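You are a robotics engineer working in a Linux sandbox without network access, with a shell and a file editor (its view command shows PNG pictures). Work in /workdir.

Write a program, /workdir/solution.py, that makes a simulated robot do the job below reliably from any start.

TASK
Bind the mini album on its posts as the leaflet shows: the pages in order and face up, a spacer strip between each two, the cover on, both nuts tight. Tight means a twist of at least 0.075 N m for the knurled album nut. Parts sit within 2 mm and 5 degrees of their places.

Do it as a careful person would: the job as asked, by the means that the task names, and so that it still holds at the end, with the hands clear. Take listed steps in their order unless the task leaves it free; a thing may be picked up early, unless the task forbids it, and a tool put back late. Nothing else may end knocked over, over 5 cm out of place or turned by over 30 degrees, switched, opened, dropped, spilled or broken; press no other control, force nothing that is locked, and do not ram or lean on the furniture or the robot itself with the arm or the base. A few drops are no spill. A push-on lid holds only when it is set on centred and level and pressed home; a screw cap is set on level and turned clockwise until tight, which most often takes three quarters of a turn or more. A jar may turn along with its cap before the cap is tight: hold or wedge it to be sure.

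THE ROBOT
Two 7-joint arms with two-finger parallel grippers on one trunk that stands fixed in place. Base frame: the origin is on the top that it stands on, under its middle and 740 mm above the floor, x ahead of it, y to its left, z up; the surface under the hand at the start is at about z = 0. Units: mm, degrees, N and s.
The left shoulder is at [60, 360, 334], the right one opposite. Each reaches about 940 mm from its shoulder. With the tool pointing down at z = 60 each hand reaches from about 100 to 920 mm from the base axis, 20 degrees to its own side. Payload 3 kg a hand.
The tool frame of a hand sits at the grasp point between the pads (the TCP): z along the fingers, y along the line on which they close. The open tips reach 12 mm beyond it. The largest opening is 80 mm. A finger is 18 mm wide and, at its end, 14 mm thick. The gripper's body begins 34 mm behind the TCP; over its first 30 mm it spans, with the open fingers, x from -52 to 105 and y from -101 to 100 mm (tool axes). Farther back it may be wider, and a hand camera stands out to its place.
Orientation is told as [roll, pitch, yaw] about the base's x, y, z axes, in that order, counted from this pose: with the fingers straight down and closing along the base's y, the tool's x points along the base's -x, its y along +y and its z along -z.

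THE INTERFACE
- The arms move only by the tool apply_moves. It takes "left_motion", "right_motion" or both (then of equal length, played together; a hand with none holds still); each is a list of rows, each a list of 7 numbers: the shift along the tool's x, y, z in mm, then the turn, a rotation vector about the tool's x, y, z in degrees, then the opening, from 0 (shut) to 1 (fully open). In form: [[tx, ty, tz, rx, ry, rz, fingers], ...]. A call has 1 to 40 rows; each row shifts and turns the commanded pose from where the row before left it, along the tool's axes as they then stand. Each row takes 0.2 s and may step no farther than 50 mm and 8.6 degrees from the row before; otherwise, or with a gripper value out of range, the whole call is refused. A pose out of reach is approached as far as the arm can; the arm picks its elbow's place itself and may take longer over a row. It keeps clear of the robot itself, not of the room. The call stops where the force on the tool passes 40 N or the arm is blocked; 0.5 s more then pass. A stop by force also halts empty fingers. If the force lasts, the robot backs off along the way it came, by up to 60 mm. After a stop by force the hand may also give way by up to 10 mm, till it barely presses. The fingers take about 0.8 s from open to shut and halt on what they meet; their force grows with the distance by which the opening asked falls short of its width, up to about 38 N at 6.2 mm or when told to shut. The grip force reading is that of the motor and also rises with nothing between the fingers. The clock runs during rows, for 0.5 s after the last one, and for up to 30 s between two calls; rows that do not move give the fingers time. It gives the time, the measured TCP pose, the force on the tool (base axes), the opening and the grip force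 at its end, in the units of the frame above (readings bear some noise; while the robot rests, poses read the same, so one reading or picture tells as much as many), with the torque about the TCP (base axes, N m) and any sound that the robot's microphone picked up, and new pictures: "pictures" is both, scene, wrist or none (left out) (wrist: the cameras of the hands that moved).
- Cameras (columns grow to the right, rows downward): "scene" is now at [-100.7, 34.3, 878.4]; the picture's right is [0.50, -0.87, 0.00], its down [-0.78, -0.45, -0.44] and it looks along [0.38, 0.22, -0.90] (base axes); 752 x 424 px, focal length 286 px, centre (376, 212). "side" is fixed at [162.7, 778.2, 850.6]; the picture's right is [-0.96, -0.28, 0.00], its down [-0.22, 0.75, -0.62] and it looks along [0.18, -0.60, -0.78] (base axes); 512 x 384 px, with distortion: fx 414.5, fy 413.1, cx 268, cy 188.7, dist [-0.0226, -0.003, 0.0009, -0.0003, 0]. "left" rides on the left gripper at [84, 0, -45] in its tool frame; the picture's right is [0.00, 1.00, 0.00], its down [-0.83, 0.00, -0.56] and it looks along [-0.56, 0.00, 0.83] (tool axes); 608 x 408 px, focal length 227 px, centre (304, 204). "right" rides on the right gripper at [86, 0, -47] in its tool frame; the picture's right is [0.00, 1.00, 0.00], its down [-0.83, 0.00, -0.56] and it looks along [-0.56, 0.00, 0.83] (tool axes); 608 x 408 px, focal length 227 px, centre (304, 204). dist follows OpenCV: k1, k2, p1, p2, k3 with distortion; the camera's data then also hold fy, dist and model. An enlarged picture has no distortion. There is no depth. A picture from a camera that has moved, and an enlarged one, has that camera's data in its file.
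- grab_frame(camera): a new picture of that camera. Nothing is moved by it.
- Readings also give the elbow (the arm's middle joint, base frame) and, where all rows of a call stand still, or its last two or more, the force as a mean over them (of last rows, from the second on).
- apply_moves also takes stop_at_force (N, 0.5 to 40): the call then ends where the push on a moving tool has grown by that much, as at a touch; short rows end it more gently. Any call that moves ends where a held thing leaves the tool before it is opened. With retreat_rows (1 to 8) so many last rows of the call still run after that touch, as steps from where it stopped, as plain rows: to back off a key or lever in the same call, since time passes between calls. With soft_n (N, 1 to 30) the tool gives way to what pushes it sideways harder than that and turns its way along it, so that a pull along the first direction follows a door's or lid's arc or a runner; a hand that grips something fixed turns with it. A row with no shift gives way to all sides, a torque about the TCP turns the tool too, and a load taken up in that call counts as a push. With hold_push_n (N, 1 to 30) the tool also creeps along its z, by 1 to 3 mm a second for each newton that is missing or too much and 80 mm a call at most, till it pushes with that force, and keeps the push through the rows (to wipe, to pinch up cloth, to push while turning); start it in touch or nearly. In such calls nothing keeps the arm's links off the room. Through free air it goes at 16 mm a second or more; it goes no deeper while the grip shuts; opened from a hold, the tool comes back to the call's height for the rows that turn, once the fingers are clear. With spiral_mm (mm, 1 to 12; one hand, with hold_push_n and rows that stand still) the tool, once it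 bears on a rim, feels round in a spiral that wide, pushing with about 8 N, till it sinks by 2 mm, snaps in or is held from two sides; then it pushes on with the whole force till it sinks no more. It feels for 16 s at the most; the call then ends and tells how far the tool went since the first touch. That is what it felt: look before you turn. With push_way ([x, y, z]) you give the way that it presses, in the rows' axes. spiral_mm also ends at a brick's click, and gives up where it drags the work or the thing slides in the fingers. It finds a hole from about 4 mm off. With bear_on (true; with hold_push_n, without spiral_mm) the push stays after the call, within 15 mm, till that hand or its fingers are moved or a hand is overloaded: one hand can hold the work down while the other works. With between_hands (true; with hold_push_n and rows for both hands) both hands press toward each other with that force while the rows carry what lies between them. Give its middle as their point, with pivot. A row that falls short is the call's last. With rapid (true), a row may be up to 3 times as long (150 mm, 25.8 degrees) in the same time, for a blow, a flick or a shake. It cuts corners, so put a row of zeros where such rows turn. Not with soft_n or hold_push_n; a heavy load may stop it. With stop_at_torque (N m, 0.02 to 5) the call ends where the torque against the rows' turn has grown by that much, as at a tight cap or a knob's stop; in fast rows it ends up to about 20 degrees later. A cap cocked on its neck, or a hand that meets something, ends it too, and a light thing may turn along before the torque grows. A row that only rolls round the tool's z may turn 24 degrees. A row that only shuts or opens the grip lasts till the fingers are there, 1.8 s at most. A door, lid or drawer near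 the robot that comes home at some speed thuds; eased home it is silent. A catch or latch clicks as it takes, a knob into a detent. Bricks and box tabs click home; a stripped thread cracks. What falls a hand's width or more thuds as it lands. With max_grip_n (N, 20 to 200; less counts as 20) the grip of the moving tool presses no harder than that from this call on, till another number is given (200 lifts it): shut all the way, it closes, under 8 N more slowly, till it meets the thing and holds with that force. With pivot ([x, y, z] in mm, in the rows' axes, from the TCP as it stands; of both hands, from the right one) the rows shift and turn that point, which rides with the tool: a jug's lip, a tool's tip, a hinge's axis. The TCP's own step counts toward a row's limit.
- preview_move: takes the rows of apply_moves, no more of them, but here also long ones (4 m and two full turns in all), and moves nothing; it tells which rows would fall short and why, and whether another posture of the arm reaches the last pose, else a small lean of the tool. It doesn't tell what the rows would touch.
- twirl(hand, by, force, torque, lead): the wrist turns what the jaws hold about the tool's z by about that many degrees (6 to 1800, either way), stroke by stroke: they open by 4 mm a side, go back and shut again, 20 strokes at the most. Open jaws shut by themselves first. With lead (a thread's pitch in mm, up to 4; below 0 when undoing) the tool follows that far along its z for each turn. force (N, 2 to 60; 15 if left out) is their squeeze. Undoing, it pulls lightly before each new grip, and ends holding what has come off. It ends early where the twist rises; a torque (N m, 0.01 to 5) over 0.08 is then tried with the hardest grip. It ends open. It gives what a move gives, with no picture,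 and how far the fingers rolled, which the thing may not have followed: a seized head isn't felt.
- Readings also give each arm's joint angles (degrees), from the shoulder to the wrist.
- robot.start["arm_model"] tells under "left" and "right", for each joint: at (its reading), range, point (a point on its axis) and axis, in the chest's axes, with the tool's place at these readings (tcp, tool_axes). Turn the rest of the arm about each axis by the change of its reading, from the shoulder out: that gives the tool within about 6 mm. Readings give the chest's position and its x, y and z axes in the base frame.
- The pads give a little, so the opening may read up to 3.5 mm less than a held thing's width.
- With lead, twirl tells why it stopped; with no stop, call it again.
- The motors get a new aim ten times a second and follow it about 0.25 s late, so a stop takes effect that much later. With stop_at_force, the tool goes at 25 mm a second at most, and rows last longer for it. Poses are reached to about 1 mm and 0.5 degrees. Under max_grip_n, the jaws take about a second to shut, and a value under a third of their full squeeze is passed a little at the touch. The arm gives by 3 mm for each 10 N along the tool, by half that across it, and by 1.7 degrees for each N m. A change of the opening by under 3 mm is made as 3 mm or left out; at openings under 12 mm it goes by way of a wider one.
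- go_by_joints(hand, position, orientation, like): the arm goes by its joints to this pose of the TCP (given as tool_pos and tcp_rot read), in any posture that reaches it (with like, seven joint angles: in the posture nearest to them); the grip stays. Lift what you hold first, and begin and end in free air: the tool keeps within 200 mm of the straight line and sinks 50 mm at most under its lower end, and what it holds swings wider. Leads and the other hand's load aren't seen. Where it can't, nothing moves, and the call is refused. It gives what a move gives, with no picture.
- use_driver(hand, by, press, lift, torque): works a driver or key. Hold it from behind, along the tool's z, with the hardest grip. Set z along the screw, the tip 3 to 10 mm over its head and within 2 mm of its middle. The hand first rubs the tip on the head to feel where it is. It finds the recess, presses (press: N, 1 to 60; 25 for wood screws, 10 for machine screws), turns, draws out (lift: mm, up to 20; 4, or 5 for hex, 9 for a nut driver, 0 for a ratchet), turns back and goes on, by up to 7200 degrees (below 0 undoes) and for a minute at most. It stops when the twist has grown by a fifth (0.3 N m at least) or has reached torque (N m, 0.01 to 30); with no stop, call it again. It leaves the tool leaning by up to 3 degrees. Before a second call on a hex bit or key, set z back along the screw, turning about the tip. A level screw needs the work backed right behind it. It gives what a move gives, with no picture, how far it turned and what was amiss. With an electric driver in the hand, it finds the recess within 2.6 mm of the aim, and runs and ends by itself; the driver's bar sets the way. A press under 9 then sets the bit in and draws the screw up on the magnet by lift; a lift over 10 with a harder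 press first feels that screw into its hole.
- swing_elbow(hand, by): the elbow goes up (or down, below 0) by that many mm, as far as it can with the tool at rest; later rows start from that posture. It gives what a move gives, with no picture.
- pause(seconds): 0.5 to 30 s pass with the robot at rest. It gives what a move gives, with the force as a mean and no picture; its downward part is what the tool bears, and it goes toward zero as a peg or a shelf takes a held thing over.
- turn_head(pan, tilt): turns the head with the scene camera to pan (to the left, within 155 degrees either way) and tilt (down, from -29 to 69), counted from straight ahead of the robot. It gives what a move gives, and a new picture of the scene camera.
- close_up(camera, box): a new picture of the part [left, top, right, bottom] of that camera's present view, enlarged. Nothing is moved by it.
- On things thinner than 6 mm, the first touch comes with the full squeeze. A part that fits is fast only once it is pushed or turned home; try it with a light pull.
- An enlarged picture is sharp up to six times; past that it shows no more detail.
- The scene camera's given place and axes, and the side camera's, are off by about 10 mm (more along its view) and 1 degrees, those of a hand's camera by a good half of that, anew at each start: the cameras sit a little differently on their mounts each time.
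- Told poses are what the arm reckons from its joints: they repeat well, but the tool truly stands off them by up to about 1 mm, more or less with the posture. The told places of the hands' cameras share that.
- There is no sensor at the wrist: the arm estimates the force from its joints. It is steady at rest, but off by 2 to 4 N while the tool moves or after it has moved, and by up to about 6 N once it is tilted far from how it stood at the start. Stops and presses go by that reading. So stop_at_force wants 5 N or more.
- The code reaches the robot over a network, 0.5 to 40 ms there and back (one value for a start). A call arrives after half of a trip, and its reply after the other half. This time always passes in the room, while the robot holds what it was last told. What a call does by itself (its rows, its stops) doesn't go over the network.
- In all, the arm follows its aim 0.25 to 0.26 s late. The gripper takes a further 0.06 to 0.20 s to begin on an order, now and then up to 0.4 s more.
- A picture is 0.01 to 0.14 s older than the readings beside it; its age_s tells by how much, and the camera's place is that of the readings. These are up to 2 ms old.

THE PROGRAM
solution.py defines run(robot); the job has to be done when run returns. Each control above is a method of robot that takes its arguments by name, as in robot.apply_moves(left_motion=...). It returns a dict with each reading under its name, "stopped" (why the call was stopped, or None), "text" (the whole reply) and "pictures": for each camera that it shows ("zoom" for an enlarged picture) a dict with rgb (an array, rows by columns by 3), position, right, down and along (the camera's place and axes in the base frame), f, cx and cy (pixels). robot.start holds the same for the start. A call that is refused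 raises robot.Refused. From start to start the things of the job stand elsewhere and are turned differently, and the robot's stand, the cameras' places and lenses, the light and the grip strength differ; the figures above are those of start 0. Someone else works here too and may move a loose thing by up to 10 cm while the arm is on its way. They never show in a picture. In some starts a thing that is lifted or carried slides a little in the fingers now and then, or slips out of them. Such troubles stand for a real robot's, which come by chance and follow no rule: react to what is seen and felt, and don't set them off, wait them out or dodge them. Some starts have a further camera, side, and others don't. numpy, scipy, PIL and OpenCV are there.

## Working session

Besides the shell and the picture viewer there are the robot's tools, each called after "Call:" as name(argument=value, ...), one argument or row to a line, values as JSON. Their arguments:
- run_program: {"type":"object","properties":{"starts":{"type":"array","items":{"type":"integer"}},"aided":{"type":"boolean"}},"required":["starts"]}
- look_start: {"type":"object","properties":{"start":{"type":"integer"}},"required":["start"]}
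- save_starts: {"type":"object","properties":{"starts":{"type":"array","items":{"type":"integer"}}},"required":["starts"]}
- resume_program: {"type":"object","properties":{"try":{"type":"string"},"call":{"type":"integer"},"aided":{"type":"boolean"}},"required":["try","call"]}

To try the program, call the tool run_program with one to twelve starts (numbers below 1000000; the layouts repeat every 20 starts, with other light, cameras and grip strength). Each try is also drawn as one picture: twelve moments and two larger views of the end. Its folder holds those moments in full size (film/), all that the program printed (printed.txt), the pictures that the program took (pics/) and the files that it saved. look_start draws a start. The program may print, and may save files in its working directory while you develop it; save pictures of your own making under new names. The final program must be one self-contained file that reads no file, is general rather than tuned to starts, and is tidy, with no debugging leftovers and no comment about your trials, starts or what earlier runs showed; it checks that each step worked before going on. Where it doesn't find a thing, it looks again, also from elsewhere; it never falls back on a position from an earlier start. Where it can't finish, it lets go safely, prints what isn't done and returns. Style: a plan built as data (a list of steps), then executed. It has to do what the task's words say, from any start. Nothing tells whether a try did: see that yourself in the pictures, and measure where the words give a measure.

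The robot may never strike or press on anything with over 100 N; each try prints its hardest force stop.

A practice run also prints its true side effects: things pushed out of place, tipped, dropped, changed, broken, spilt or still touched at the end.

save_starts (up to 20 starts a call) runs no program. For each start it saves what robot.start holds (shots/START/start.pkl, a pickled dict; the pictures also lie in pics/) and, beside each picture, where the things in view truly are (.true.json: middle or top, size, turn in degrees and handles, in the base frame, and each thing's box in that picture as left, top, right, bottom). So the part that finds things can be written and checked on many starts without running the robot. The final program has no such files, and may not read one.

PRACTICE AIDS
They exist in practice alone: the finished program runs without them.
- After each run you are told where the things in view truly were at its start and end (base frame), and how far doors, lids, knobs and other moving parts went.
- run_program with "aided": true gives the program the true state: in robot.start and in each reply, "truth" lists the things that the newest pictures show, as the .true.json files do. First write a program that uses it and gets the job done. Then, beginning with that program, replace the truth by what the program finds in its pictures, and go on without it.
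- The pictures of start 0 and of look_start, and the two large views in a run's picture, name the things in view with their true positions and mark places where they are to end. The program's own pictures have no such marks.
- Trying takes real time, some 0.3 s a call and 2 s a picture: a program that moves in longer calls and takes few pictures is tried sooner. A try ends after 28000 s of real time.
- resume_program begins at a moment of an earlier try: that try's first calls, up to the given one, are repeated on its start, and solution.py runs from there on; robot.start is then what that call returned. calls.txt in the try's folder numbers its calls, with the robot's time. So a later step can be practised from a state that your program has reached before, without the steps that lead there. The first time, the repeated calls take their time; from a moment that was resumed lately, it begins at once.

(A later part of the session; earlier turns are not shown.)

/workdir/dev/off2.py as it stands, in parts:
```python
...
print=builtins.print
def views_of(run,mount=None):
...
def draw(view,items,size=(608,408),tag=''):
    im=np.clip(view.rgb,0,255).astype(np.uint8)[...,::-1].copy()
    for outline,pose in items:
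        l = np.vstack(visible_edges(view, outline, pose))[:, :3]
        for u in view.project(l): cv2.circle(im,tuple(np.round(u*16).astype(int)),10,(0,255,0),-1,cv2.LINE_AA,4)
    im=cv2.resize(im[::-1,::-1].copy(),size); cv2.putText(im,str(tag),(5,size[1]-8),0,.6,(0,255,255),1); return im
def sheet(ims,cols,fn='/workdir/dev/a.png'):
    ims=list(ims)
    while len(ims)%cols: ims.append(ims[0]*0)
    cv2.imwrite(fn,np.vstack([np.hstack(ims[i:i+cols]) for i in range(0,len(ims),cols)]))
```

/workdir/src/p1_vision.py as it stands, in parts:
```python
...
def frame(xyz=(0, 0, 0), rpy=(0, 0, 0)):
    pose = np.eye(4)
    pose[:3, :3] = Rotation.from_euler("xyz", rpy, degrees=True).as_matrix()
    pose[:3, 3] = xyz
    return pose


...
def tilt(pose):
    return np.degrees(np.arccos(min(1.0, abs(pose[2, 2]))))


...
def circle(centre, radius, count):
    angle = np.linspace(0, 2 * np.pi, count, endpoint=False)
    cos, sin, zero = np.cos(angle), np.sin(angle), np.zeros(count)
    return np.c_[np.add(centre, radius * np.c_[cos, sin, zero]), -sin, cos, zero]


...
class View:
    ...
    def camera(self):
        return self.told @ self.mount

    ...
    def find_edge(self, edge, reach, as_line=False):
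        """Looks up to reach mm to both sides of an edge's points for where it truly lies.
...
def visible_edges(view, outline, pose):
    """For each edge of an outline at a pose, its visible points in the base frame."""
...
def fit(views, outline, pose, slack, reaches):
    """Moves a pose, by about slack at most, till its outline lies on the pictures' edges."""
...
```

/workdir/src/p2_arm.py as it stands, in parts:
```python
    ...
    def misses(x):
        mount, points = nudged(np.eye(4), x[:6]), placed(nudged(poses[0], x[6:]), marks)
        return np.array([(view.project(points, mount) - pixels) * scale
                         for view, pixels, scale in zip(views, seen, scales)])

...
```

View /workdir/runs/012_start1/film.png

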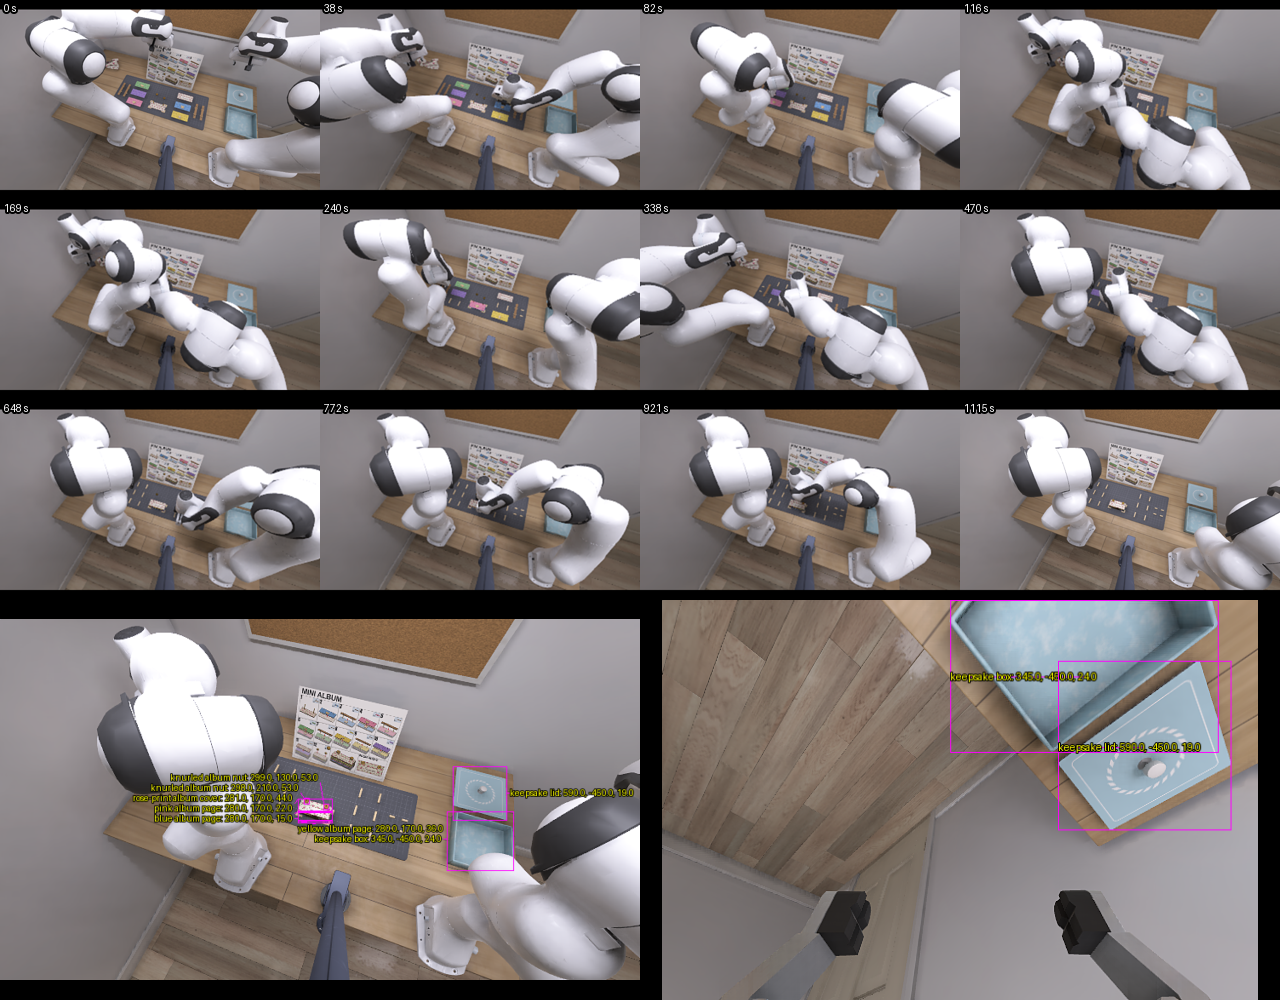

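```bash
cd /workdir && grep -v "    view\|    drawn" runs/012_start1/log.txt | cut -c1-330 | sed -n 141,400p | grep -v "choice\|  look\|  close\|aligned"
```

```text
  top green s 0.96 off [0.6  0.06 0.03] tilt 0.5  TRUE [280.0, 170.0, 29.0] y-90.0 t0 z[25.0, 33.0]
Step 12: put on spacer 3   [367s]
  t 341 272
  grip overlap 7.1 width 16.0 hand [335.2 463.8 23.5] h179.7 t0.1
  held spacer s 1.00 change [ 1.02 -1.67 -0.44  0.23  0.73  0.01] at [342.3 -20.9 40.7] h-0.1 t0.8  TRUE [341.0, -20.0, 39.0] y90.0 t0 z[37.0, 41.0]
    stopped left [338.6 -17.4 23.4] h-90.0 t0.7 w 16.0: stopped in row 6 (left hand): the force on the tool changed by as much as was asked; the commanded pose now li
  grip overlap 4.8 width 15.8 hand [339.3 -18.0 26.7] h90.1 t0.1
  held spacer s 1.00 change [ 0.28  0.34 -0.36  0.19  0.17 -0.04] at [300.4 170.8 67.7] h-0.1 t0.4  TRUE [300.0, 170.0, 65.0] y90.0 t1 z[62.0, 67.0]
  held spacer s 0.88 change [ 0.01 -0.01 -0.24  0.07 -0.07  0.06] at [299.3 170.6 52.3] h0.2 t0.4  TRUE [298.0, 170.0, 49.0] y90.0 t1 z[47.0, 52.0]
  engaged [[-0.3, -40.6, 35.9], [-0.4, 39.4, 36.5]] F [0.1, -1.0, -1.7]
    stopped right [298.9 171.3 45.3] h90.3 t0.6 w 15.8: stopped in row 7 (right hand): the force on the tool changed by as much as was asked; the commanded pose now l
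  lowered gap 4.5 F [0.1, -0.3, 2.0]
  posts [299.2 171.1 12.0] h0.2 t0.0 s 0.82  TRUE [280.0, 170.0, 30.0] y-90.0 t0 z[6.0, 53.0]
  top spacer s 0.91 off [-0.16  0.15  0.16] tilt 0.5  TRUE [298.0, 171.0, 30.0] y90.0 t0 z[28.0, 33.0]
Step 13: put on page 4   [471s]
  t 414 384
  grip overlap 3.9 width 52.8 hand [256.0 -19.6 25.8] h90.1 t0.4
  held yellow s 0.98 change [ 0.07  0.27 -0.14 -0.02 -0.21 -0.01] at [280.7 170.9 67.4] h0.1 t0.3  TRUE [280.0, 170.0, 67.0] y-90.0 t0 z[63.0, 71.0]
  held yellow s 0.94 change [-0.11 -0.62 -0.08  0.01  0.04  0.01] at [280.6 171.0 52.0] h0.1 t0.2  TRUE [280.0, 170.0, 52.0] y-90.0 t0 z[48.0, 56.0]
  engaged [[-0.2, -40.1, 37.0], [-0.1, 39.9, 36.9]] F [1.3, -1.6, -0.4]
  lowered gap 0.3 F [0.8, -1.8, 5.5]
  posts [299.6 171.4 12.0] h0.0 t0.0 s 0.91  TRUE [280.0, 170.0, 30.0] y-90.0 t0 z[6.0, 53.0]
  top yellow s 0.99 off [ 0.15 -0.07  0.09] tilt 0.6  TRUE [280.0, 170.0, 36.0] y-90.0 t0 z[32.0, 40.0]
Step 14: put on spacer 4   [508s]
  t 443 384
  grip overlap 5.8 width 15.8 hand [335.9 -123.7 25.5] h0.2 t0.1
  held spacer s 0.94 change [ 0.18  0.7  -0.52  0.43 -0.07  0.06] at [300.8 171.7 68.5] h0.2 t0.8  TRUE [300.0, 171.0, 66.0] y90.0 t1 z[62.0, 69.0]
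  held spacer s 0.87 change [-0.15  0.35  0.25  0.02  0.04  0.03] at [299.7 171.5 52.6] h0.1 t0.4  TRUE [299.0, 171.0, 50.0] y90.0 t1 z[47.0, 52.0]
  engaged [[0.1, -39.8, 36.4], [0.0, 40.2, 36.8]] F [0.7, 0.5, -0.2]
    stopped right [299.6 171.0 55.2] h90.0 t0.2 w 15.8: stopped in row 4 (right hand): the force on the tool changed by as much as was asked; the commanded pose now l
  lowered gap 8.7 F [0.5, -0.3, 0.4]
    stopped right [299.5 171.0 52.4] h90.0 t0.1 w 15.8: stopped in row 4 (right hand): the force on the tool changed by as much as was asked; the commanded pose now l
  lowered gap 5.9 F [1.4, -0.5, 2.7]
  posts [299.5 171.0 12.0] h-0.0 t0.0 s 0.75  TRUE [280.0, 171.0, 30.0] y-90.0 t0 z[6.0, 53.0]
  top spacer s 0.99 off [0.14 0.11 0.27] tilt 0.4  TRUE [299.0, 171.0, 37.0] y90.0 t0 z[35.0, 40.0]
Step 15: put on page 5   [553s]
  t 470 384
  grip overlap 4.7 width 52.8 hand [340.5 360.1 23.9] h90.0 t0.4
  held purple s 0.96 change [ 0.13  0.14  0.32  0.07 -0.35  0.08] at [280.8 170.8 67.2] h-0.0 t0.3  TRUE [280.0, 170.0, 66.0] y-90.0 t1 z[63.0, 68.0]
  held purple s 0.91 change [-0.25 -0.03 -0.1   0.05 -0.06 -0.03] at [280.8 171.1 51.7] h-0.0 t0.2  TRUE [280.0, 171.0, 50.0] y-90.0 t0 z[48.0, 52.0]
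  engaged [[-0.2, -39.9, 36.6], [-0.2, 40.1, 36.5]] F [0.7, -0.6, 0.3]
    stopped right [281.6 171.2 51.4] h89.8 t0.4 w 52.8: stopped in row 4 (right hand): the force on the tool changed by as much as was asked; the commanded pose now l
  lowered gap 1.7 F [0.8, -1.0, 0.9]
  posts [299.6 170.7 12.0] h-0.2 t0.0 s 0.89  TRUE [280.0, 171.0, 30.0] y-90.0 t0 z[6.0, 53.0]
  top purple s 0.95 off [-0.37 -0.46 -0.53] tilt 0.8  TRUE [280.0, 170.0, 41.0] y-90.0 t1 z[39.0, 43.0]
Step 16: put on the cover   [594s]
  t 495 384
  grip overlap 5.3 width 52.8 hand [425.8 -20.3 25.0] h89.8 t0.1
  held cover s 0.95 change [-0.14  0.3   0.08  0.01  0.28  0.07] at [280.2 172.0 68.0] h-0.1 t0.3  TRUE [279.0, 171.0, 66.0] y-90.0 t0 z[64.0, 68.0]
  held cover s 0.90 change [ 0.02 -0.35 -0.15 -0.02 -0.03  0.11] at [281.3 170.9 51.8] h-0.0 t0.2  TRUE [281.0, 170.0, 50.0] y-90.0 t0 z[48.0, 52.0]
  engaged [[0.3, -39.8, 35.8], [0.1, 40.2, 35.7]] F [0.6, -1.3, 0.6]
  lowered gap -0.2 F [-0.1, -2.1, 3.7]
  posts [299.0 170.7 12.0] h-0.0 t0.0 s 0.86  TRUE [280.0, 171.0, 30.0] y-90.0 t0 z[6.0, 53.0]
  top cover s 0.94 off [-0.27 -0.12 -0.68] tilt 0.5  TRUE [280.0, 170.0, 44.0] y-90.0 t1 z[42.0, 47.0]
Step 17: screw the first nut tight   [640s]
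  t 525 384
  grip overlap 8.2 width 17.6 hand [365.9 141.6 21.4] h90.4 t0.6
  held nut s 0.73 change [-0.17  3.1  -1.64  2.54  0.2  -0.  ] at [299.2 134.5 73.7] h-0.7 t4.5  TRUE [298.0, 130.0, 70.0] y15.0 t0 z[64.0, 76.0]
  Trying again: the nut has shifted in the fingers   [657s]
  held nut s 0.85 change [-0.2   0.   -0.57  0.04 -0.29 -0.  ] at [255.8 -18.4 53.5] h0.1 t0.6  TRUE [255.0, -23.0, 50.0] y16.0 t4 z[43.0, 57.0]
  grip overlap 7.9 width 17.6 hand [255.3 -23.2 21.7] h89.9 t0.8
  held nut s 0.72 change [ 0.48  1.66 -0.45  2.14  0.15 -0.01] at [299.5 132.6 74.1] h-0.1 t4.3  TRUE [299.0, 130.0, 69.0] y15.0 t1 z[63.0, 75.0]
  Trying again: the nut has shifted in the fingers   [690s]
  held nut s 0.84 change [-0.55  1.67 -0.94  0.67  0.2  -0.01] at [254.0 -16.2 53.0] h-0.1 t0.5  TRUE [253.0, -21.0, 49.0] y15.0 t4 z[42.0, 56.0]
  grip overlap 8.0 width 17.6 hand [254.7 -22.9 22.5] h89.7 t1.0
  held nut s 0.72 change [ 0.13 -2.86  1.3  -1.26  1.    0.01] at [299.2 128.2 76.5] h0.4 t1.2  TRUE [298.0, 131.0, 69.0] y14.0 t1 z[63.0, 75.0]
  Trying again: the nut has shifted in the fingers   [722s]
  held nut s 0.82 change [ 0.12  0.15  0.55  0.99 -0.05  0.12] at [254.4 -17.5 54.6] h0.1 t1.0  TRUE [254.0, -15.0, 47.0] y14.0 t1 z[40.0, 53.0]
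    stopped right [254.7 -16.1 22.7] h89.3 t1.6 w 17.6: stopped in row 8 (right hand): the force on the tool changed by as much as was asked; the commanded pose now l
  grip overlap 8.1 width 17.6 hand [254.7 -15.2 22.1] h89.8 t0.0
  held nut s 0.83 change [ 0.24  4.77 -2.46  3.17  0.05  0.02] at [298.2 135.5 72.4] h0.6 t4.2  TRUE [297.0, 131.0, 69.0] y14.0 t0 z[63.0, 75.0]
  Trying again: the nut has shifted in the fingers   [768s]
  held nut s 0.83 change [-0.15 -0.14  0.34 -0.08  0.23  0.01] at [254.7 -18.9 53.8] h-0.1 t0.2  TRUE [254.0, -24.0, 50.0] y14.0 t4 z[43.0, 57.0]
  grip overlap 7.9 width 17.8 hand [254.5 -23.5 22.6] h90.1 t0.7
  held nut s 0.76 change [ 0.09 -1.85  0.78 -0.14  0.95  0.  ] at [299.1 129.6 76.6] h-0.1 t1.9  TRUE [298.0, 132.0, 69.0] y11.0 t1 z[63.0, 75.0]
  Trying again: the nut has shifted in the fingers   [796s]
  held nut s 0.86 change [-0.03  5.56 -3.2   3.15 -0.68  0.13] at [254.4 -12.4 50.7] h0.1 t3.3  TRUE [254.0, -16.0, 46.0] y11.0 t1 z[40.0, 53.0]
  grip overlap 8.6 width 17.6 hand [255.0 -24.4 22.0] h90.1 t0.7
  held nut s 0.80 change [ 0.06  2.25 -1.55  1.37  0.38  0.01] at [298.6 134.0 74.0] h-0.1 t2.9  TRUE [298.0, 131.0, 69.0] y10.0 t0 z[63.0, 75.0]
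  Trying again: the nut has shifted in the fingers   [824s]
  held nut s 0.88 change [-0.06  1.68 -0.82  1.46 -0.07  0.  ] at [254.3 -16.2 52.9] h-0.1 t1.7  TRUE [254.0, -21.0, 49.0] y10.0 t2 z[42.0, 55.0]
  grip overlap 8.4 width 17.8 hand [254.9 -23.2 22.0] h90.1 t0.9
  held nut s 0.72 change [ 0.56 -3.48  1.18  3.98  0.61  0.04] at [300.1 127.8 77.1] h-0.1 t6.2  TRUE [299.0, 131.0, 70.0] y10.0 t1 z[64.0, 76.0]
  Trying again: the nut has shifted in the fingers   [855s]
  held nut s 0.70 change [-0.11  0.25  0.54 -5.45 -0.58  0.03] at [254.3 -18.0 54.0] h-0.3 t5.4  TRUE [253.0, -16.0, 46.0] y10.0 t5 z[39.0, 53.0]
  grip overlap 8.0 width 17.8 hand [255.0 -15.1 22.4] h90.0 t0.8
  held nut s 0.76 change [-0.08  3.54 -2.4   3.05 -0.16  0.02] at [298.6 135.4 73.7] h0.0 t5.0  TRUE [298.0, 132.0, 70.0] y11.0 t1 z[63.0, 76.0]
  Trying again: the nut has shifted in the fingers   [896s]
  held nut s 0.90 change [ 0.19  0.67 -0.2   0.01  0.14  0.  ] at [255.2 -17.9 53.3] h0.0 t0.2  TRUE [255.0, -23.0, 50.0] y11.0 t4 z[43.0, 56.0]
  grip overlap 8.0 width 17.8 hand [254.8 -22.6 22.1] h90.0 t0.5
  held nut s 0.73 change [ 0.01 -2.87  1.24  3.8   0.42 -0.01] at [298.5 127.6 75.8] h-0.0 t5.4  TRUE [298.0, 130.0, 69.0] y11.0 t0 z[63.0, 75.0]
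  Trying again: the nut has shifted in the fingers   [925s]
  held nut s 0.72 change [-0.21  0.41  0.44 -4.52 -0.53  0.03] at [254.8 -17.6 55.4] h-0.1 t4.5  TRUE [254.0, -16.0, 48.0] y11.0 t5 z[41.0, 54.0]
    stopped right [254.9 -14.6 21.8] h90.1 t1.2 w 17.8: stopped in row 8 (right hand): the force on the tool changed by as much as was asked; the commanded pose now l
  grip overlap 7.7 width 17.8 hand [254.6 -15.9 23.0] h90.1 t0.2
  held nut s 0.73 change [ 0.08  0.16 -0.28  1.1   0.54  0.  ] at [299.3 131.6 75.5] h-0.0 t2.7  TRUE [298.0, 131.0, 69.0] y12.0 t1 z[63.0, 75.0]
  nut down left 2.0 [299.1 130.5 63.9] h-0.0 t2.5 post [298.9 130.7  67. ]
  twirl [298.9 130.6 68.1] h89.8 t0.6 None | ', tilt: [18.4, 63.2]\nfingers rolled: 360.0\nstrokes: 4' T [0.11, 0.08, 0.13]
  nut s 0.74 [  0.09 -40.51  51.09] expected 53.2  TRUE [298.0, 130.0, 57.0] y14.0 t0 z[51.0, 63.0]
  twirl [300.1 129.9 68.0] h89.8 t0.3 None | ', tilt: [18.4, 63.2]\nfingers rolled: 720.0\nstrokes: 6' T [0.14, 0.1, 0.05]
  nut s 0.72 [  1.02 -40.46  49.76] expected 51.6  TRUE [299.0, 130.0, 56.0] y15.0 t0 z[50.0, 62.0]
  twirl [300.0 129.3 66.9] h89.5 t0.7 None | ', tilt: [18.4, 63.2]\nfingers rolled: 720.0\nstrokes: 6' T [0.16, 0.24, 0.04]
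  nut s 0.68 [  0.68 -40.44  47.83] expected 50.0  TRUE [299.0, 130.0, 54.0] y15.0 t0 z[48.0, 60.0]
  twirl [298.9 130.3 65.4] h83.1 t0.2 the twist at the wrist rose to the torque asked for | ', tilt: [18.4, 63.2]\nfingers rolled: 345.0\nstrokes: 5\nstopped: the twist at the wrist rose to the torque asked for' T [0.15, 0.23, -0.02]
  nut s 0.71 [  0.23 -40.57  47.54] expected 49.2  TRUE [298.0, 130.0, 53.0] y12.0 t0 z[47.0, 59.0]
  posts [298.9 170.4 12.0] h0.0 t0.0 s 0.41  TRUE [280.0, 170.0, 30.0] y-90.0 t0 z[6.0, 53.0]
Step 18: screw the second nut tight   [1766s]
  t 913 384
  grip overlap 7.9 width 17.6 hand [381.1 210.2 22.4] h135.0 t0.9
  held nut s 0.77 change [-0.22  0.44 -0.25  0.71  0.61  0.03] at [299.4 211.4 74.8] h-44.7 t2.6  TRUE [298.0, 211.0, 69.0] y-135.0 t1 z[63.0, 75.0]
  nut down left 1.8 [299.1 210.9 63.9] h-45.0 t2.4 post [299.  210.7  67. ]
  twirl [299.6 210.2 67.9] h89.7 t0.8 None | ', tilt: [18.4, 63.2]\nfingers rolled: 360.0\nstrokes: 4' T [0.19, 0.08, 0.06]
  nut s 0.72 [ 0.64 39.32 51.43] expected 53.2  TRUE [299.0, 211.0, 57.0] y-135.0 t0 z[51.0, 63.0]
  twirl [299.8 209.6 68.8] h90.1 t0.1 None | ', tilt: [18.4, 63.2]\nfingers rolled: 720.0\nstrokes: 6' T [0.02, 0.17, 0.07]
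  nut s 0.72 [ 0.68 39.62 49.37] expected 51.6  TRUE [299.0, 210.0, 56.0] y-134.0 t0 z[50.0, 62.0]
  twirl [299.2 210.5 66.5] h89.7 t0.4 None | ', tilt: [18.4, 63.2]\nfingers rolled: 720.0\nstrokes: 6' T [-0.1, 0.17, -0.05]
  nut s 0.73 [ 0.14 39.64 47.63] expected 50.0  TRUE [298.0, 210.0, 54.0] y-134.0 t0 z[48.0, 60.0]
  twirl [299.4 210.2 65.7] h146.5 t0.7 the twist at the wrist rose to the torque asked for | ', tilt: [18.4, 63.2]\nfingers rolled: 359.0\nstrokes: 5\nstopped: the twist at the wrist rose to the torque asked for' T [0.06, 0.05, -0.02]
  nut s 0.74 [ 0.31 39.82 47.23] expected 49.2  TRUE [298.0, 210.0, 53.0] y-135.0 t0 z[47.0, 59.0]
  posts [299.1 170.7 12.0] h-0.2 t0.0 s 0.34  TRUE [280.0, 170.0, 30.0] y-90.0 t0 z[6.0, 53.0]
Step 19: clear the hands   [2649s]
  t 1110 384
The album is bound.   [2653s]
```

```bash
cd /workdir && ls -l --time-style=full-iso runs/009_start*/printed.txt runs/008_start*/printed.txt | cut -c30-; ls runs/012_start1 | grep nut | head -50 | tr '\n' ' '; grep -n "held nut" -B1 runs/012_start1/log.txt | grep view | head -30; nproc
```

```text
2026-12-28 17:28:32.908246287 +0000 runs/008_start0/printed.txt
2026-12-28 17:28:20.707397435 +0000 runs/008_start1/printed.txt
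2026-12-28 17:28:20.571207163 +0000 runs/008_start2/printed.txt
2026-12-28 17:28:20.480766688 +0000 runs/008_start3/printed.txt
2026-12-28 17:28:33.539771659 +0000 runs/008_start4/printed.txt
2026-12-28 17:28:20.398942873 +0000 runs/008_start5/printed.txt
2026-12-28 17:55:48.371633974 +0000 runs/009_start0/printed.txt
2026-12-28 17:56:00.086540836 +0000 runs/009_start10/printed.txt
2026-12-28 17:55:48.605084297 +0000 runs/009_start11/printed.txt
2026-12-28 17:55:47.798541388 +0000 runs/009_start18/printed.txt
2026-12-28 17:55:48.770541344 +0000 runs/009_start19/printed.txt
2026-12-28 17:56:01.113267018 +0000 runs/009_start2/printed.txt
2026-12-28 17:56:00.319844520 +0000 runs/009_start6/printed.txt
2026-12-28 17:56:00.766540806 +0000 runs/009_start7/printed.txt
d049_pick_nut.jpg d050_held_nut.jpg d051_held_nut.jpg d052_pick_nut.jpg d053_held_nut.jpg d054_held_nut.jpg d055_pick_nut.jpg d056_held_nut.jpg d057_held_nut.jpg d058_pick_nut.jpg d059_held_nut.jpg d060_held_nut.jpg d061_pick_nut.jpg d062_held_nut.jpg d063_held_nut.jpg d064_pick_nut.jpg d065_held_nut.jpg d066_held_nut.jpg d067_pick_nut.jpg d068_held_nut.jpg d069_held_nut.jpg d070_pick_nut.jpg d071_held_nut.jpg d072_held_nut.jpg d073_pick_nut.jpg d074_held_nut.jpg d075_held_nut.jpg d076_pick_nut.jpg d077_held_nut.jpg d078_nut.jpg d079_nut.jpg d080_nut.jpg d081_nut.jpg d082_pick_nut.jpg d083_held_nut.jpg d084_nut.jpg d085_nut.jpg d086_nut.jpg d087_nut.jpg 399-    view 118 right [299.3 131.1 79.1] h89.7 t0.4 f923
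403-    view 119 right [256.2 -21.5 59.7] h90.5 t4.5 f934
414-    view 122 right [299.0 130.8 78.4] h89.8 t0.3 f925
418-    view 123 right [254.1 -19.3 58.4] h89.8 t4.6 f922
429-    view 126 right [299.0 130.9 79.4] h90.1 t0.2 f928
433-    view 127 right [254.1 -14.9 56.9] h89.7 t1.2 f899
445-    view 130 right [298.0 131.4 78.6] h90.4 t0.1 f923
449-    view 131 right [254.6 -22.4 60.0] h89.7 t4.4 f951
460-    view 134 right [299.0 131.7 79.8] h90.0 t0.3 f926
464-    view 135 right [254.3 -15.8 57.0] h90.0 t1.7 f899
475-    view 138 right [298.5 131.0 78.9] h90.0 t0.4 f923
479-    view 139 right [254.3 -20.6 58.7] h90.0 t3.1 f936
490-    view 142 right [299.6 131.4 79.8] h90.0 t0.1 f922
494-    view 143 right [253.8 -14.4 55.8] h89.8 t6.1 f870
505-    view 146 right [298.7 131.4 80.0] h90.0 t0.1 f928
509-    view 147 right [255.1 -22.0 60.1] h90.0 t4.9 f947
520-    view 150 right [298.5 131.0 78.6] h90.0 t0.2 f924
524-    view 151 right [255.0 -14.4 57.4] h90.0 t5.5 f876
536-    view 154 right [299.2 131.1 80.1] h90.1 t0.3 f934
569-    view 163 right [299.2 210.8 79.2] h90.3 t0.1 f833
2
```

```bash
cd /workdir/runs/012_start1 && python3 -c "
import cv2,numpy as np
f=['d050_held_nut','d056_held_nut','d059_held_nut','d077_held_nut','d083_held_nut','d078_nut','d081_nut','d087_nut']
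ims=[cv2.imread(x+'.jpg') for x in f]
p=cv2.imread('d049_pick_nut.jpg'); ims.append(p[:,608:])
cv2.imwrite('/workdir/dev/a.png',np.vstack([np.hstack(ims[i:i+3]) for i in (0,3,6)]))"
```

```text
(no output)
```

View /workdir/dev/a.png

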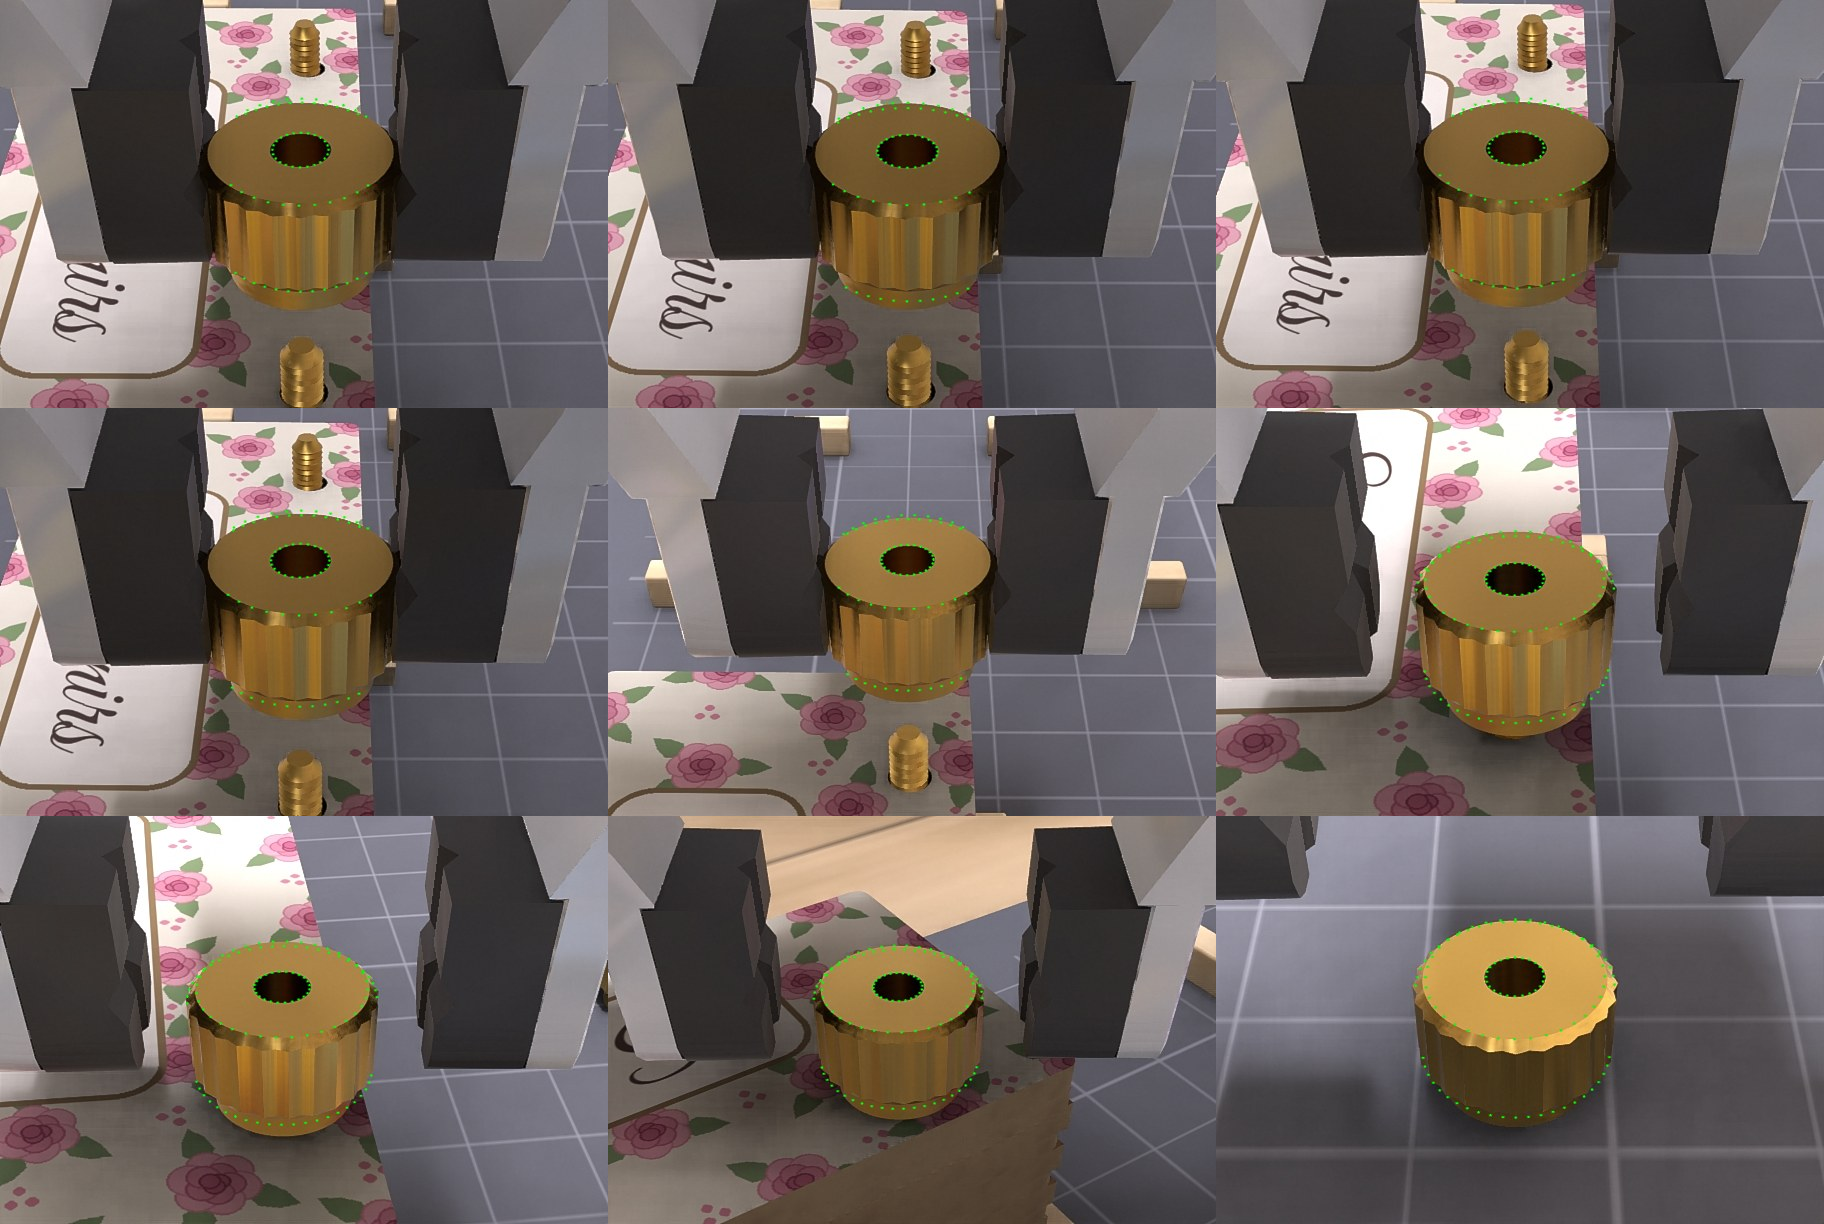

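```bash
cd /workdir && cat > dev/t7.py <<'E'
exec(open('/workdir/dev/off2.py').read())
import re
V=views_of('012_start1')
log=open('runs/012_start1/log.txt').read().split('\n')
last=[];C=[]
for l in log:
    a=re.match(r'\s+view (\d+) (\w+)',l)
    if a: last.append(int(a[1]))
    a=re.match(r'\s+(close|held) nut .*TRUE \[(.*?)\] y\S+ t(\d+)',l)
    if a: C.append((a[1],last[-2:] if a[1]=='close' else last[-1:],np.array([float(x) for x in a[2].split(',')]),int(a[3])))
def ring(r,z,n=48,part=None):
    def o(eye):
        c=circle((0,0,z),r,n)
        return [c if part is None else c[(c[:,:2]@eye[:2])/r/np.linalg.norm(eye[:2])>part]]
    return o
for kind,ids,tr,t in C:
    views=[V[i] for i in ids]
    if kind=='held':
        for v in views: v.width+=6
    top=frame(tr+(0.8,0.6,6.5))
    out=[]
    for rf in (8.1,8.3,8.5):
        o=lambda eye:[circle((0,0,0),2.75,24),circle((0,0,0),rf,48)]
        r=fit(views,o,top,(5,5,5,1,1,.01),(2,1,.6,.4,.3,.3))
        out.append(f"{r.support:.2f} {(r.pose[:3,3]-tr-(0,0,6)).round(1)} t{tilt(r.pose):.1f}")
    print(kind,t,' | '.join(out))
E
python3 dev/t7.py
```

```text
close 0 0.60 [0.8 0.1 0.1] t2.7 | 0.68 [ 0.8  0.8 -0.4] t2.6 | 0.81 [ 0.7  1.  -0.6] t1.9
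held 0 0.90 [ 1.3 -5.3  3. ] t0.2 | 0.90 [ 1.3 -3.3  1.9] t0.2 | 0.90 [ 1.3 -1.4  0.9] t0.2
held 4 0.95 [ 1.1 -3.7  2.8] t3.2 | 0.95 [ 1.1 -2.6  2.1] t3.7 | 0.95 [ 1.  -1.   1.1] t3.8
close 0 0.47 [0.8 0.1 0.3] t2.5 | 0.63 [ 0.8  0.7 -0.2] t2.3 | 0.69 [ 0.7  1.  -0.4] t1.5
held 1 0.93 [ 0.7 -5.7  3.4] t0.4 | 0.93 [ 0.6 -3.7  2.3] t0.4 | 0.93 [ 0.6 -1.8  1.3] t0.4
held 4 0.95 [ 1.2 -3.5  3.2] t3.2 | 0.97 [ 1.2 -2.3  2.5] t3.7 | 0.97 [ 1.2 -0.7  1.5] t3.8
close 0 0.53 [ 0.9 -0.2  0.7] t2.6 | 0.64 [0.8 0.  0.5] t1.9 | 0.62 [0.8 0.2 0.4] t0.7
held 1 0.94 [ 1.2 -5.9  3.1] t0.8 | 0.94 [ 1.2 -3.9  2.1] t0.8 | 0.93 [ 1.1 -2.   1. ] t0.8
held 1 0.99 [ 0.4 -5.7  3.3] t0.5 | 0.99 [ 0.4 -3.7  2.2] t0.5 | 0.99 [ 0.4 -1.7  1.1] t0.5
close 0 0.65 [0.8 0.4 0.1] t3.0 | 0.70 [0.8 0.4 0. ] t2.5 | 0.73 [0.8 0.4 0.1] t1.5
held 0 0.95 [ 1.5 -5.7  2.9] t0.5 | 0.96 [ 1.4 -3.7  1.8] t0.5 | 0.95 [ 1.4 -1.8  0.8] t0.5
held 4 0.88 [ 0.8 -1.6  2.1] t2.7 | 0.96 [ 0.8 -1.7  2.2] t4.0 | 0.97 [ 0.8 -0.2  1.2] t4.1
close 0 0.55 [ 1.3 -0.3  1.1] t2.5 | 0.64 [1.2 0.1 0.8] t2.1 | 0.72 [1.1 0.3 0.6] t0.9
held 1 0.97 [ 1.2 -6.2  3.7] t0.6 | 0.96 [ 1.1 -4.2  2.6] t0.6 | 0.97 [ 1.1 -2.3  1.5] t0.6
held 1 0.97 [ 0.5 -5.8  4.1] t1.1 | 0.97 [ 0.5 -3.9  3. ] t1.1 | 0.97 [ 0.5 -2.   1.9] t1.1
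close 0 0.60 [ 0.9 -0.4  1.1] t2.4 | 0.70 [0.9 0.1 0.7] t2.0 | 0.72 [0.9 0.3 0.6] t1.2
held 0 0.93 [ 0.8 -5.4  3.5] t0.1 | 0.94 [ 0.7 -3.4  2.4] t0.1 | 0.94 [ 0.7 -1.5  1.4] t0.1
held 2 0.97 [ 0.5 -4.5  3.4] t2.4 | 0.96 [ 0.5 -2.7  2.3] t2.5 | 0.96 [ 0.5 -0.9  1.3] t2.5
close 0 0.64 [0.2 0.8 0.1] t3.0 | 0.69 [0.2 0.8 0.1] t2.5 | 0.72 [0.2 0.8 0.1] t1.5
held 1 0.95 [ 1.1 -6.2  3.2] t0.5 | 0.96 [ 1.1 -4.2  2.1] t0.5 | 0.96 [ 1.  -2.3  1.1] t0.5
held 5 0.81 [ 1.2 -0.1  0.7] t2.5 | 0.96 [ 1.3 -1.4  1.6] t4.1 | 0.96 [ 1.2 -0.1  0.7] t4.3
close 0 0.57 [ 0.8 -0.4  0.8] t2.4 | 0.69 [0.7 0.1 0.4] t2.1 | 0.73 [0.7 0.3 0.2] t1.2
held 1 0.97 [ 0.8 -6.4  3. ] t0.5 | 0.97 [ 0.8 -4.4  1.9] t0.6 | 0.97 [ 0.8 -2.5  0.9] t0.6
held 4 0.97 [ 0.4 -2.9  2.5] t3.2 | 0.98 [ 0.4 -2.   1.9] t3.8 | 0.98 [ 0.4 -0.5  0.9] t4.0
close 0 0.60 [0.8 0.3 0.6] t2.6 | 0.69 [0.9 0.9 0.1] t2.5 | 0.73 [ 0.8  1.1 -0.1] t1.7
held 0 0.93 [ 0.6 -5.5  2.9] t0.3 | 0.93 [ 0.5 -3.5  1.9] t0.3 | 0.93 [ 0.5 -1.6  0.8] t0.3
held 5 0.81 [ 0.8 -0.7  0.7] t2.5 | 0.95 [ 0.8 -1.9  1.5] t4.1 | 0.95 [ 0.8 -0.5  0.6] t4.2
close 0 0.61 [ 0.8 -0.2  1.1] t2.4 | 0.70 [0.8 0.4 0.6] t2.1 | 0.72 [0.8 0.4 0.6] t1.1
held 1 0.94 [ 1.4 -5.6  3.7] t0.2 | 0.94 [ 1.4 -3.6  2.7] t0.2 | 0.94 [ 1.3 -1.6  1.6] t0.2
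close 0 0.53 [ 1.4 -0.2  0.7] t3.0 | 0.64 [ 1.2 -0.1  0.5] t2.2 | 0.69 [1.  0.1 0.3] t1.3
held 1 0.98 [ 1.5 -5.8  3.1] t0.5 | 0.98 [ 1.5 -3.8  2. ] t0.5 | 0.98 [ 1.4 -1.9  1. ] t0.5
```

```bash
cd /workdir && cat >> dev/t7.py <<'E'
print()
ims=[]
for k,(kind,ids,tr,t) in enumerate(C):
    views=[V[i] for i in ids]
    if kind=='held':
        for v in views: v.width+=6
    top=frame(tr+(0.8,0.6,6.5))
    out=[]
    for rb in (2.6,2.75):
        o=lambda eye:[circle((0,0,0),rb,24),circle((0,0,0),8.7,48)]
        r=fit(views,o,top,(5,5,5,3,3,.01),(2,1,.6,.4,.3,.3))
        out.append(f"{r.support:.2f} {(r.pose[:3,3]-tr-(0,0,6)).round(1)} t{tilt(r.pose):.1f}")
    v=views[-1]
    # radial misses of rings
    def radial(rad,z,part):
        e=visible_edges(v,ring(rad,z,48,part),r.pose)[0]
        f,n,c,span=v.find_edge(e,0.6); m=v.misses(e[:,:3],f,n)[0]*np.linalg.norm(e[0,:3]-v.camera[:3,3])/v.focal
        return f"{np.median(m):+.2f}/{np.median(np.abs(m-np.median(m))):.2f}"
    print(kind,t,' | '.join(out),'bore',radial(2.6,0,None),'collar',radial(7.5,-12,0.4),radial(8,-12,0.4),'body',radial(9.4,-8.4,0.4))
    if k in (0,1,4,6): ims.append(draw(v,[(lambda eye:o(eye)+ring(7.5,-12,48,0.3)(eye)+ring(9.4,-8.4,48,0.1)(eye)+ring(9.4,-.8,48,0.1)(eye),r.pose)],(912,612)))
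sheet(ims,2)
E
python3 dev/t7.py | tail -30
```

```text
held 0 0.90 [ 1.2  0.6 -0.2] t0.2 | 0.90 [ 1.2  0.6 -0.2] t0.2 bore -0.19/0.02 collar -0.02/0.01 +0.37/0.02 body +0.01/0.10
held 4 0.95 [1.  0.5 0.1] t4.2 | 0.95 [1.  0.5 0.1] t4.2 bore -0.19/0.02 collar -0.02/0.01 +0.35/0.03 body +0.04/0.10
close 0 0.61 [ 0.6  1.2 -0.6] t1.1 | 0.68 [ 0.6  1.2 -0.6] t1.0 bore -0.13/0.10 collar -0.14/0.14 +0.24/0.13 body -0.08/0.11
held 1 0.93 [0.6 0.2 0.2] t0.5 | 0.93 [0.6 0.2 0.2] t0.5 bore -0.19/0.02 collar -0.01/0.01 +0.37/0.05 body +0.03/0.08
held 4 0.97 [1.1 0.9 0.4] t4.1 | 0.97 [1.1 0.9 0.4] t4.1 bore -0.19/0.02 collar -0.03/0.01 +0.34/0.03 body -0.02/0.06
close 0 0.60 [0.8 0.  0.5] t0.7 | 0.58 [0.9 0.3 0.3] t0.3 bore -0.20/0.03 collar +0.03/0.01 +0.43/0.03 body -0.03/0.10
held 1 0.93 [ 1.1  0.1 -0.1] t0.9 | 0.93 [ 1.1  0.1 -0.1] t0.9 bore -0.19/0.02 collar -0.00/0.01 +0.39/0.04 body +0.06/0.09
held 1 0.99 [0.4 0.3 0. ] t0.5 | 0.99 [0.4 0.2 0. ] t0.5 bore -0.18/0.02 collar -0.01/0.02 +0.36/0.02 body +0.06/0.14
close 0 0.74 [0.8 0.4 0. ] t0.2 | 0.74 [0.8 0.4 0. ] t0.2 bore -0.20/0.03 collar -0.11/0.02 +0.31/0.03 body -0.09/0.07
held 0 0.96 [ 1.3  0.2 -0.3] t0.5 | 0.96 [ 1.3  0.2 -0.3] t0.5 bore -0.19/0.02 collar +0.01/0.01 +0.38/0.04 body +0.03/0.13
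held 4 0.97 [0.8 1.2 0.3] t4.8 | 0.97 [0.8 1.2 0.4] t4.8 bore -0.18/0.02 collar -0.02/0.01 +0.35/0.02 body -0.02/0.12
close 0 0.51 [ 1.1 -1.3  1.8] t5.3 | 0.69 [0.9 0.3 0.6] t0.5 bore -0.17/0.17 collar -0.00/0.12 +0.33/0.12 body -0.03/0.17
held 1 0.97 [ 1.  -0.3  0.5] t0.6 | 0.97 [ 1.  -0.3  0.5] t0.6 bore -0.19/0.02 collar +0.01/0.02 +0.38/0.03 body +0.10/0.08
held 1 0.97 [ 0.5 -0.1  0.7] t1.2 | 0.97 [ 0.5 -0.1  0.8] t1.2 bore -0.19/0.03 collar -0.02/0.01 +0.36/0.03 body +0.09/0.03
close 0 0.72 [0.8 0.4 0.5] t0.2 | 0.72 [0.8 0.4 0.5] t0.2 bore -0.18/0.03 collar +0.01/0.03 +0.41/0.03 body -0.00/0.06
held 0 0.95 [0.7 0.5 0.3] t0.1 | 0.95 [0.7 0.5 0.3] t0.1 bore -0.19/0.02 collar +0.00/0.02 +0.39/0.02 body -0.01/0.10
held 2 0.96 [0.4 1.  0.1] t2.6 | 0.96 [0.4 0.9 0.2] t2.6 bore -0.18/0.02 collar -0.03/0.01 +0.37/0.04 body +0.09/0.07
close 0 0.69 [0.2 0.9 0. ] t0.2 | 0.71 [0.2 0.9 0. ] t0.2 bore -0.19/0.03 collar -0.10/0.06 +0.29/0.03 body -0.06/0.12
held 1 0.95 [ 1.  -0.3  0. ] t0.5 | 0.94 [ 1.  -0.3  0. ] t0.5 bore -0.19/0.02 collar +0.01/0.02 +0.39/0.04 body +0.08/0.09
held 5 0.97 [1.2 0.9 0. ] t5.4 | 0.97 [1.2 0.9 0. ] t5.4 bore -0.18/0.02 collar -0.02/0.01 +0.35/0.02 body +0.10/0.05
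close 0 0.67 [0.5 0.4 0.2] t0.1 | 0.73 [0.6 0.5 0.1] t0.4 bore -0.16/0.06 collar -0.05/0.06 +0.32/0.07 body +0.00/0.06
held 1 0.98 [ 0.7 -0.5 -0.2] t0.6 | 0.98 [ 0.7 -0.5 -0.2] t0.6 bore -0.19/0.02 collar -0.00/0.01 +0.38/0.02 body +0.03/0.12
held 4 0.98 [ 0.3  1.1 -0.1] t4.4 | 0.98 [ 0.3  1.1 -0.1] t4.4 bore -0.19/0.02 collar -0.02/0.01 +0.36/0.02 body +0.05/0.07
close 0 0.71 [ 0.7  1.2 -0.1] t0.3 | 0.72 [ 0.7  1.2 -0.1] t0.4 bore -0.19/0.03 collar -0.13/0.02 +0.25/0.02 body -0.08/0.03
held 0 0.93 [ 0.4  0.4 -0.2] t0.3 | 0.93 [ 0.4  0.4 -0.2] t0.3 bore -0.19/0.02 collar +0.01/0.02 +0.39/0.03 body -0.06/0.11
held 5 0.98 [ 0.8  0.6 -0.2] t5.2 | 0.98 [ 0.8  0.6 -0.2] t5.2 bore -0.19/0.03 collar -0.03/0.01 +0.35/0.04 body +0.10/0.03
close 0 0.73 [0.8 0.6 0.4] t0.3 | 0.73 [0.8 0.6 0.4] t0.3 bore -0.20/0.02 collar +0.04/0.02 +0.44/0.04 body +0.05/0.04
held 1 0.94 [1.3 0.4 0.5] t0.2 | 0.94 [1.3 0.4 0.5] t0.2 bore -0.19/0.03 collar +0.00/0.01 +0.39/0.03 body +0.07/0.08
close 0 0.71 [0.9 0.3 0.1] t0.1 | 0.71 [0.9 0.3 0.1] t0.2 bore -0.18/0.02 collar -0.03/0.02 +0.38/0.03 body -0.05/0.11
held 1 0.98 [ 1.4  0.1 -0.1] t0.5 | 0.98 [ 1.4  0.1 -0.1] t0.5 bore -0.18/0.03 collar -0.00/0.01 +0.37/0.02 body +0.05/0.09
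```

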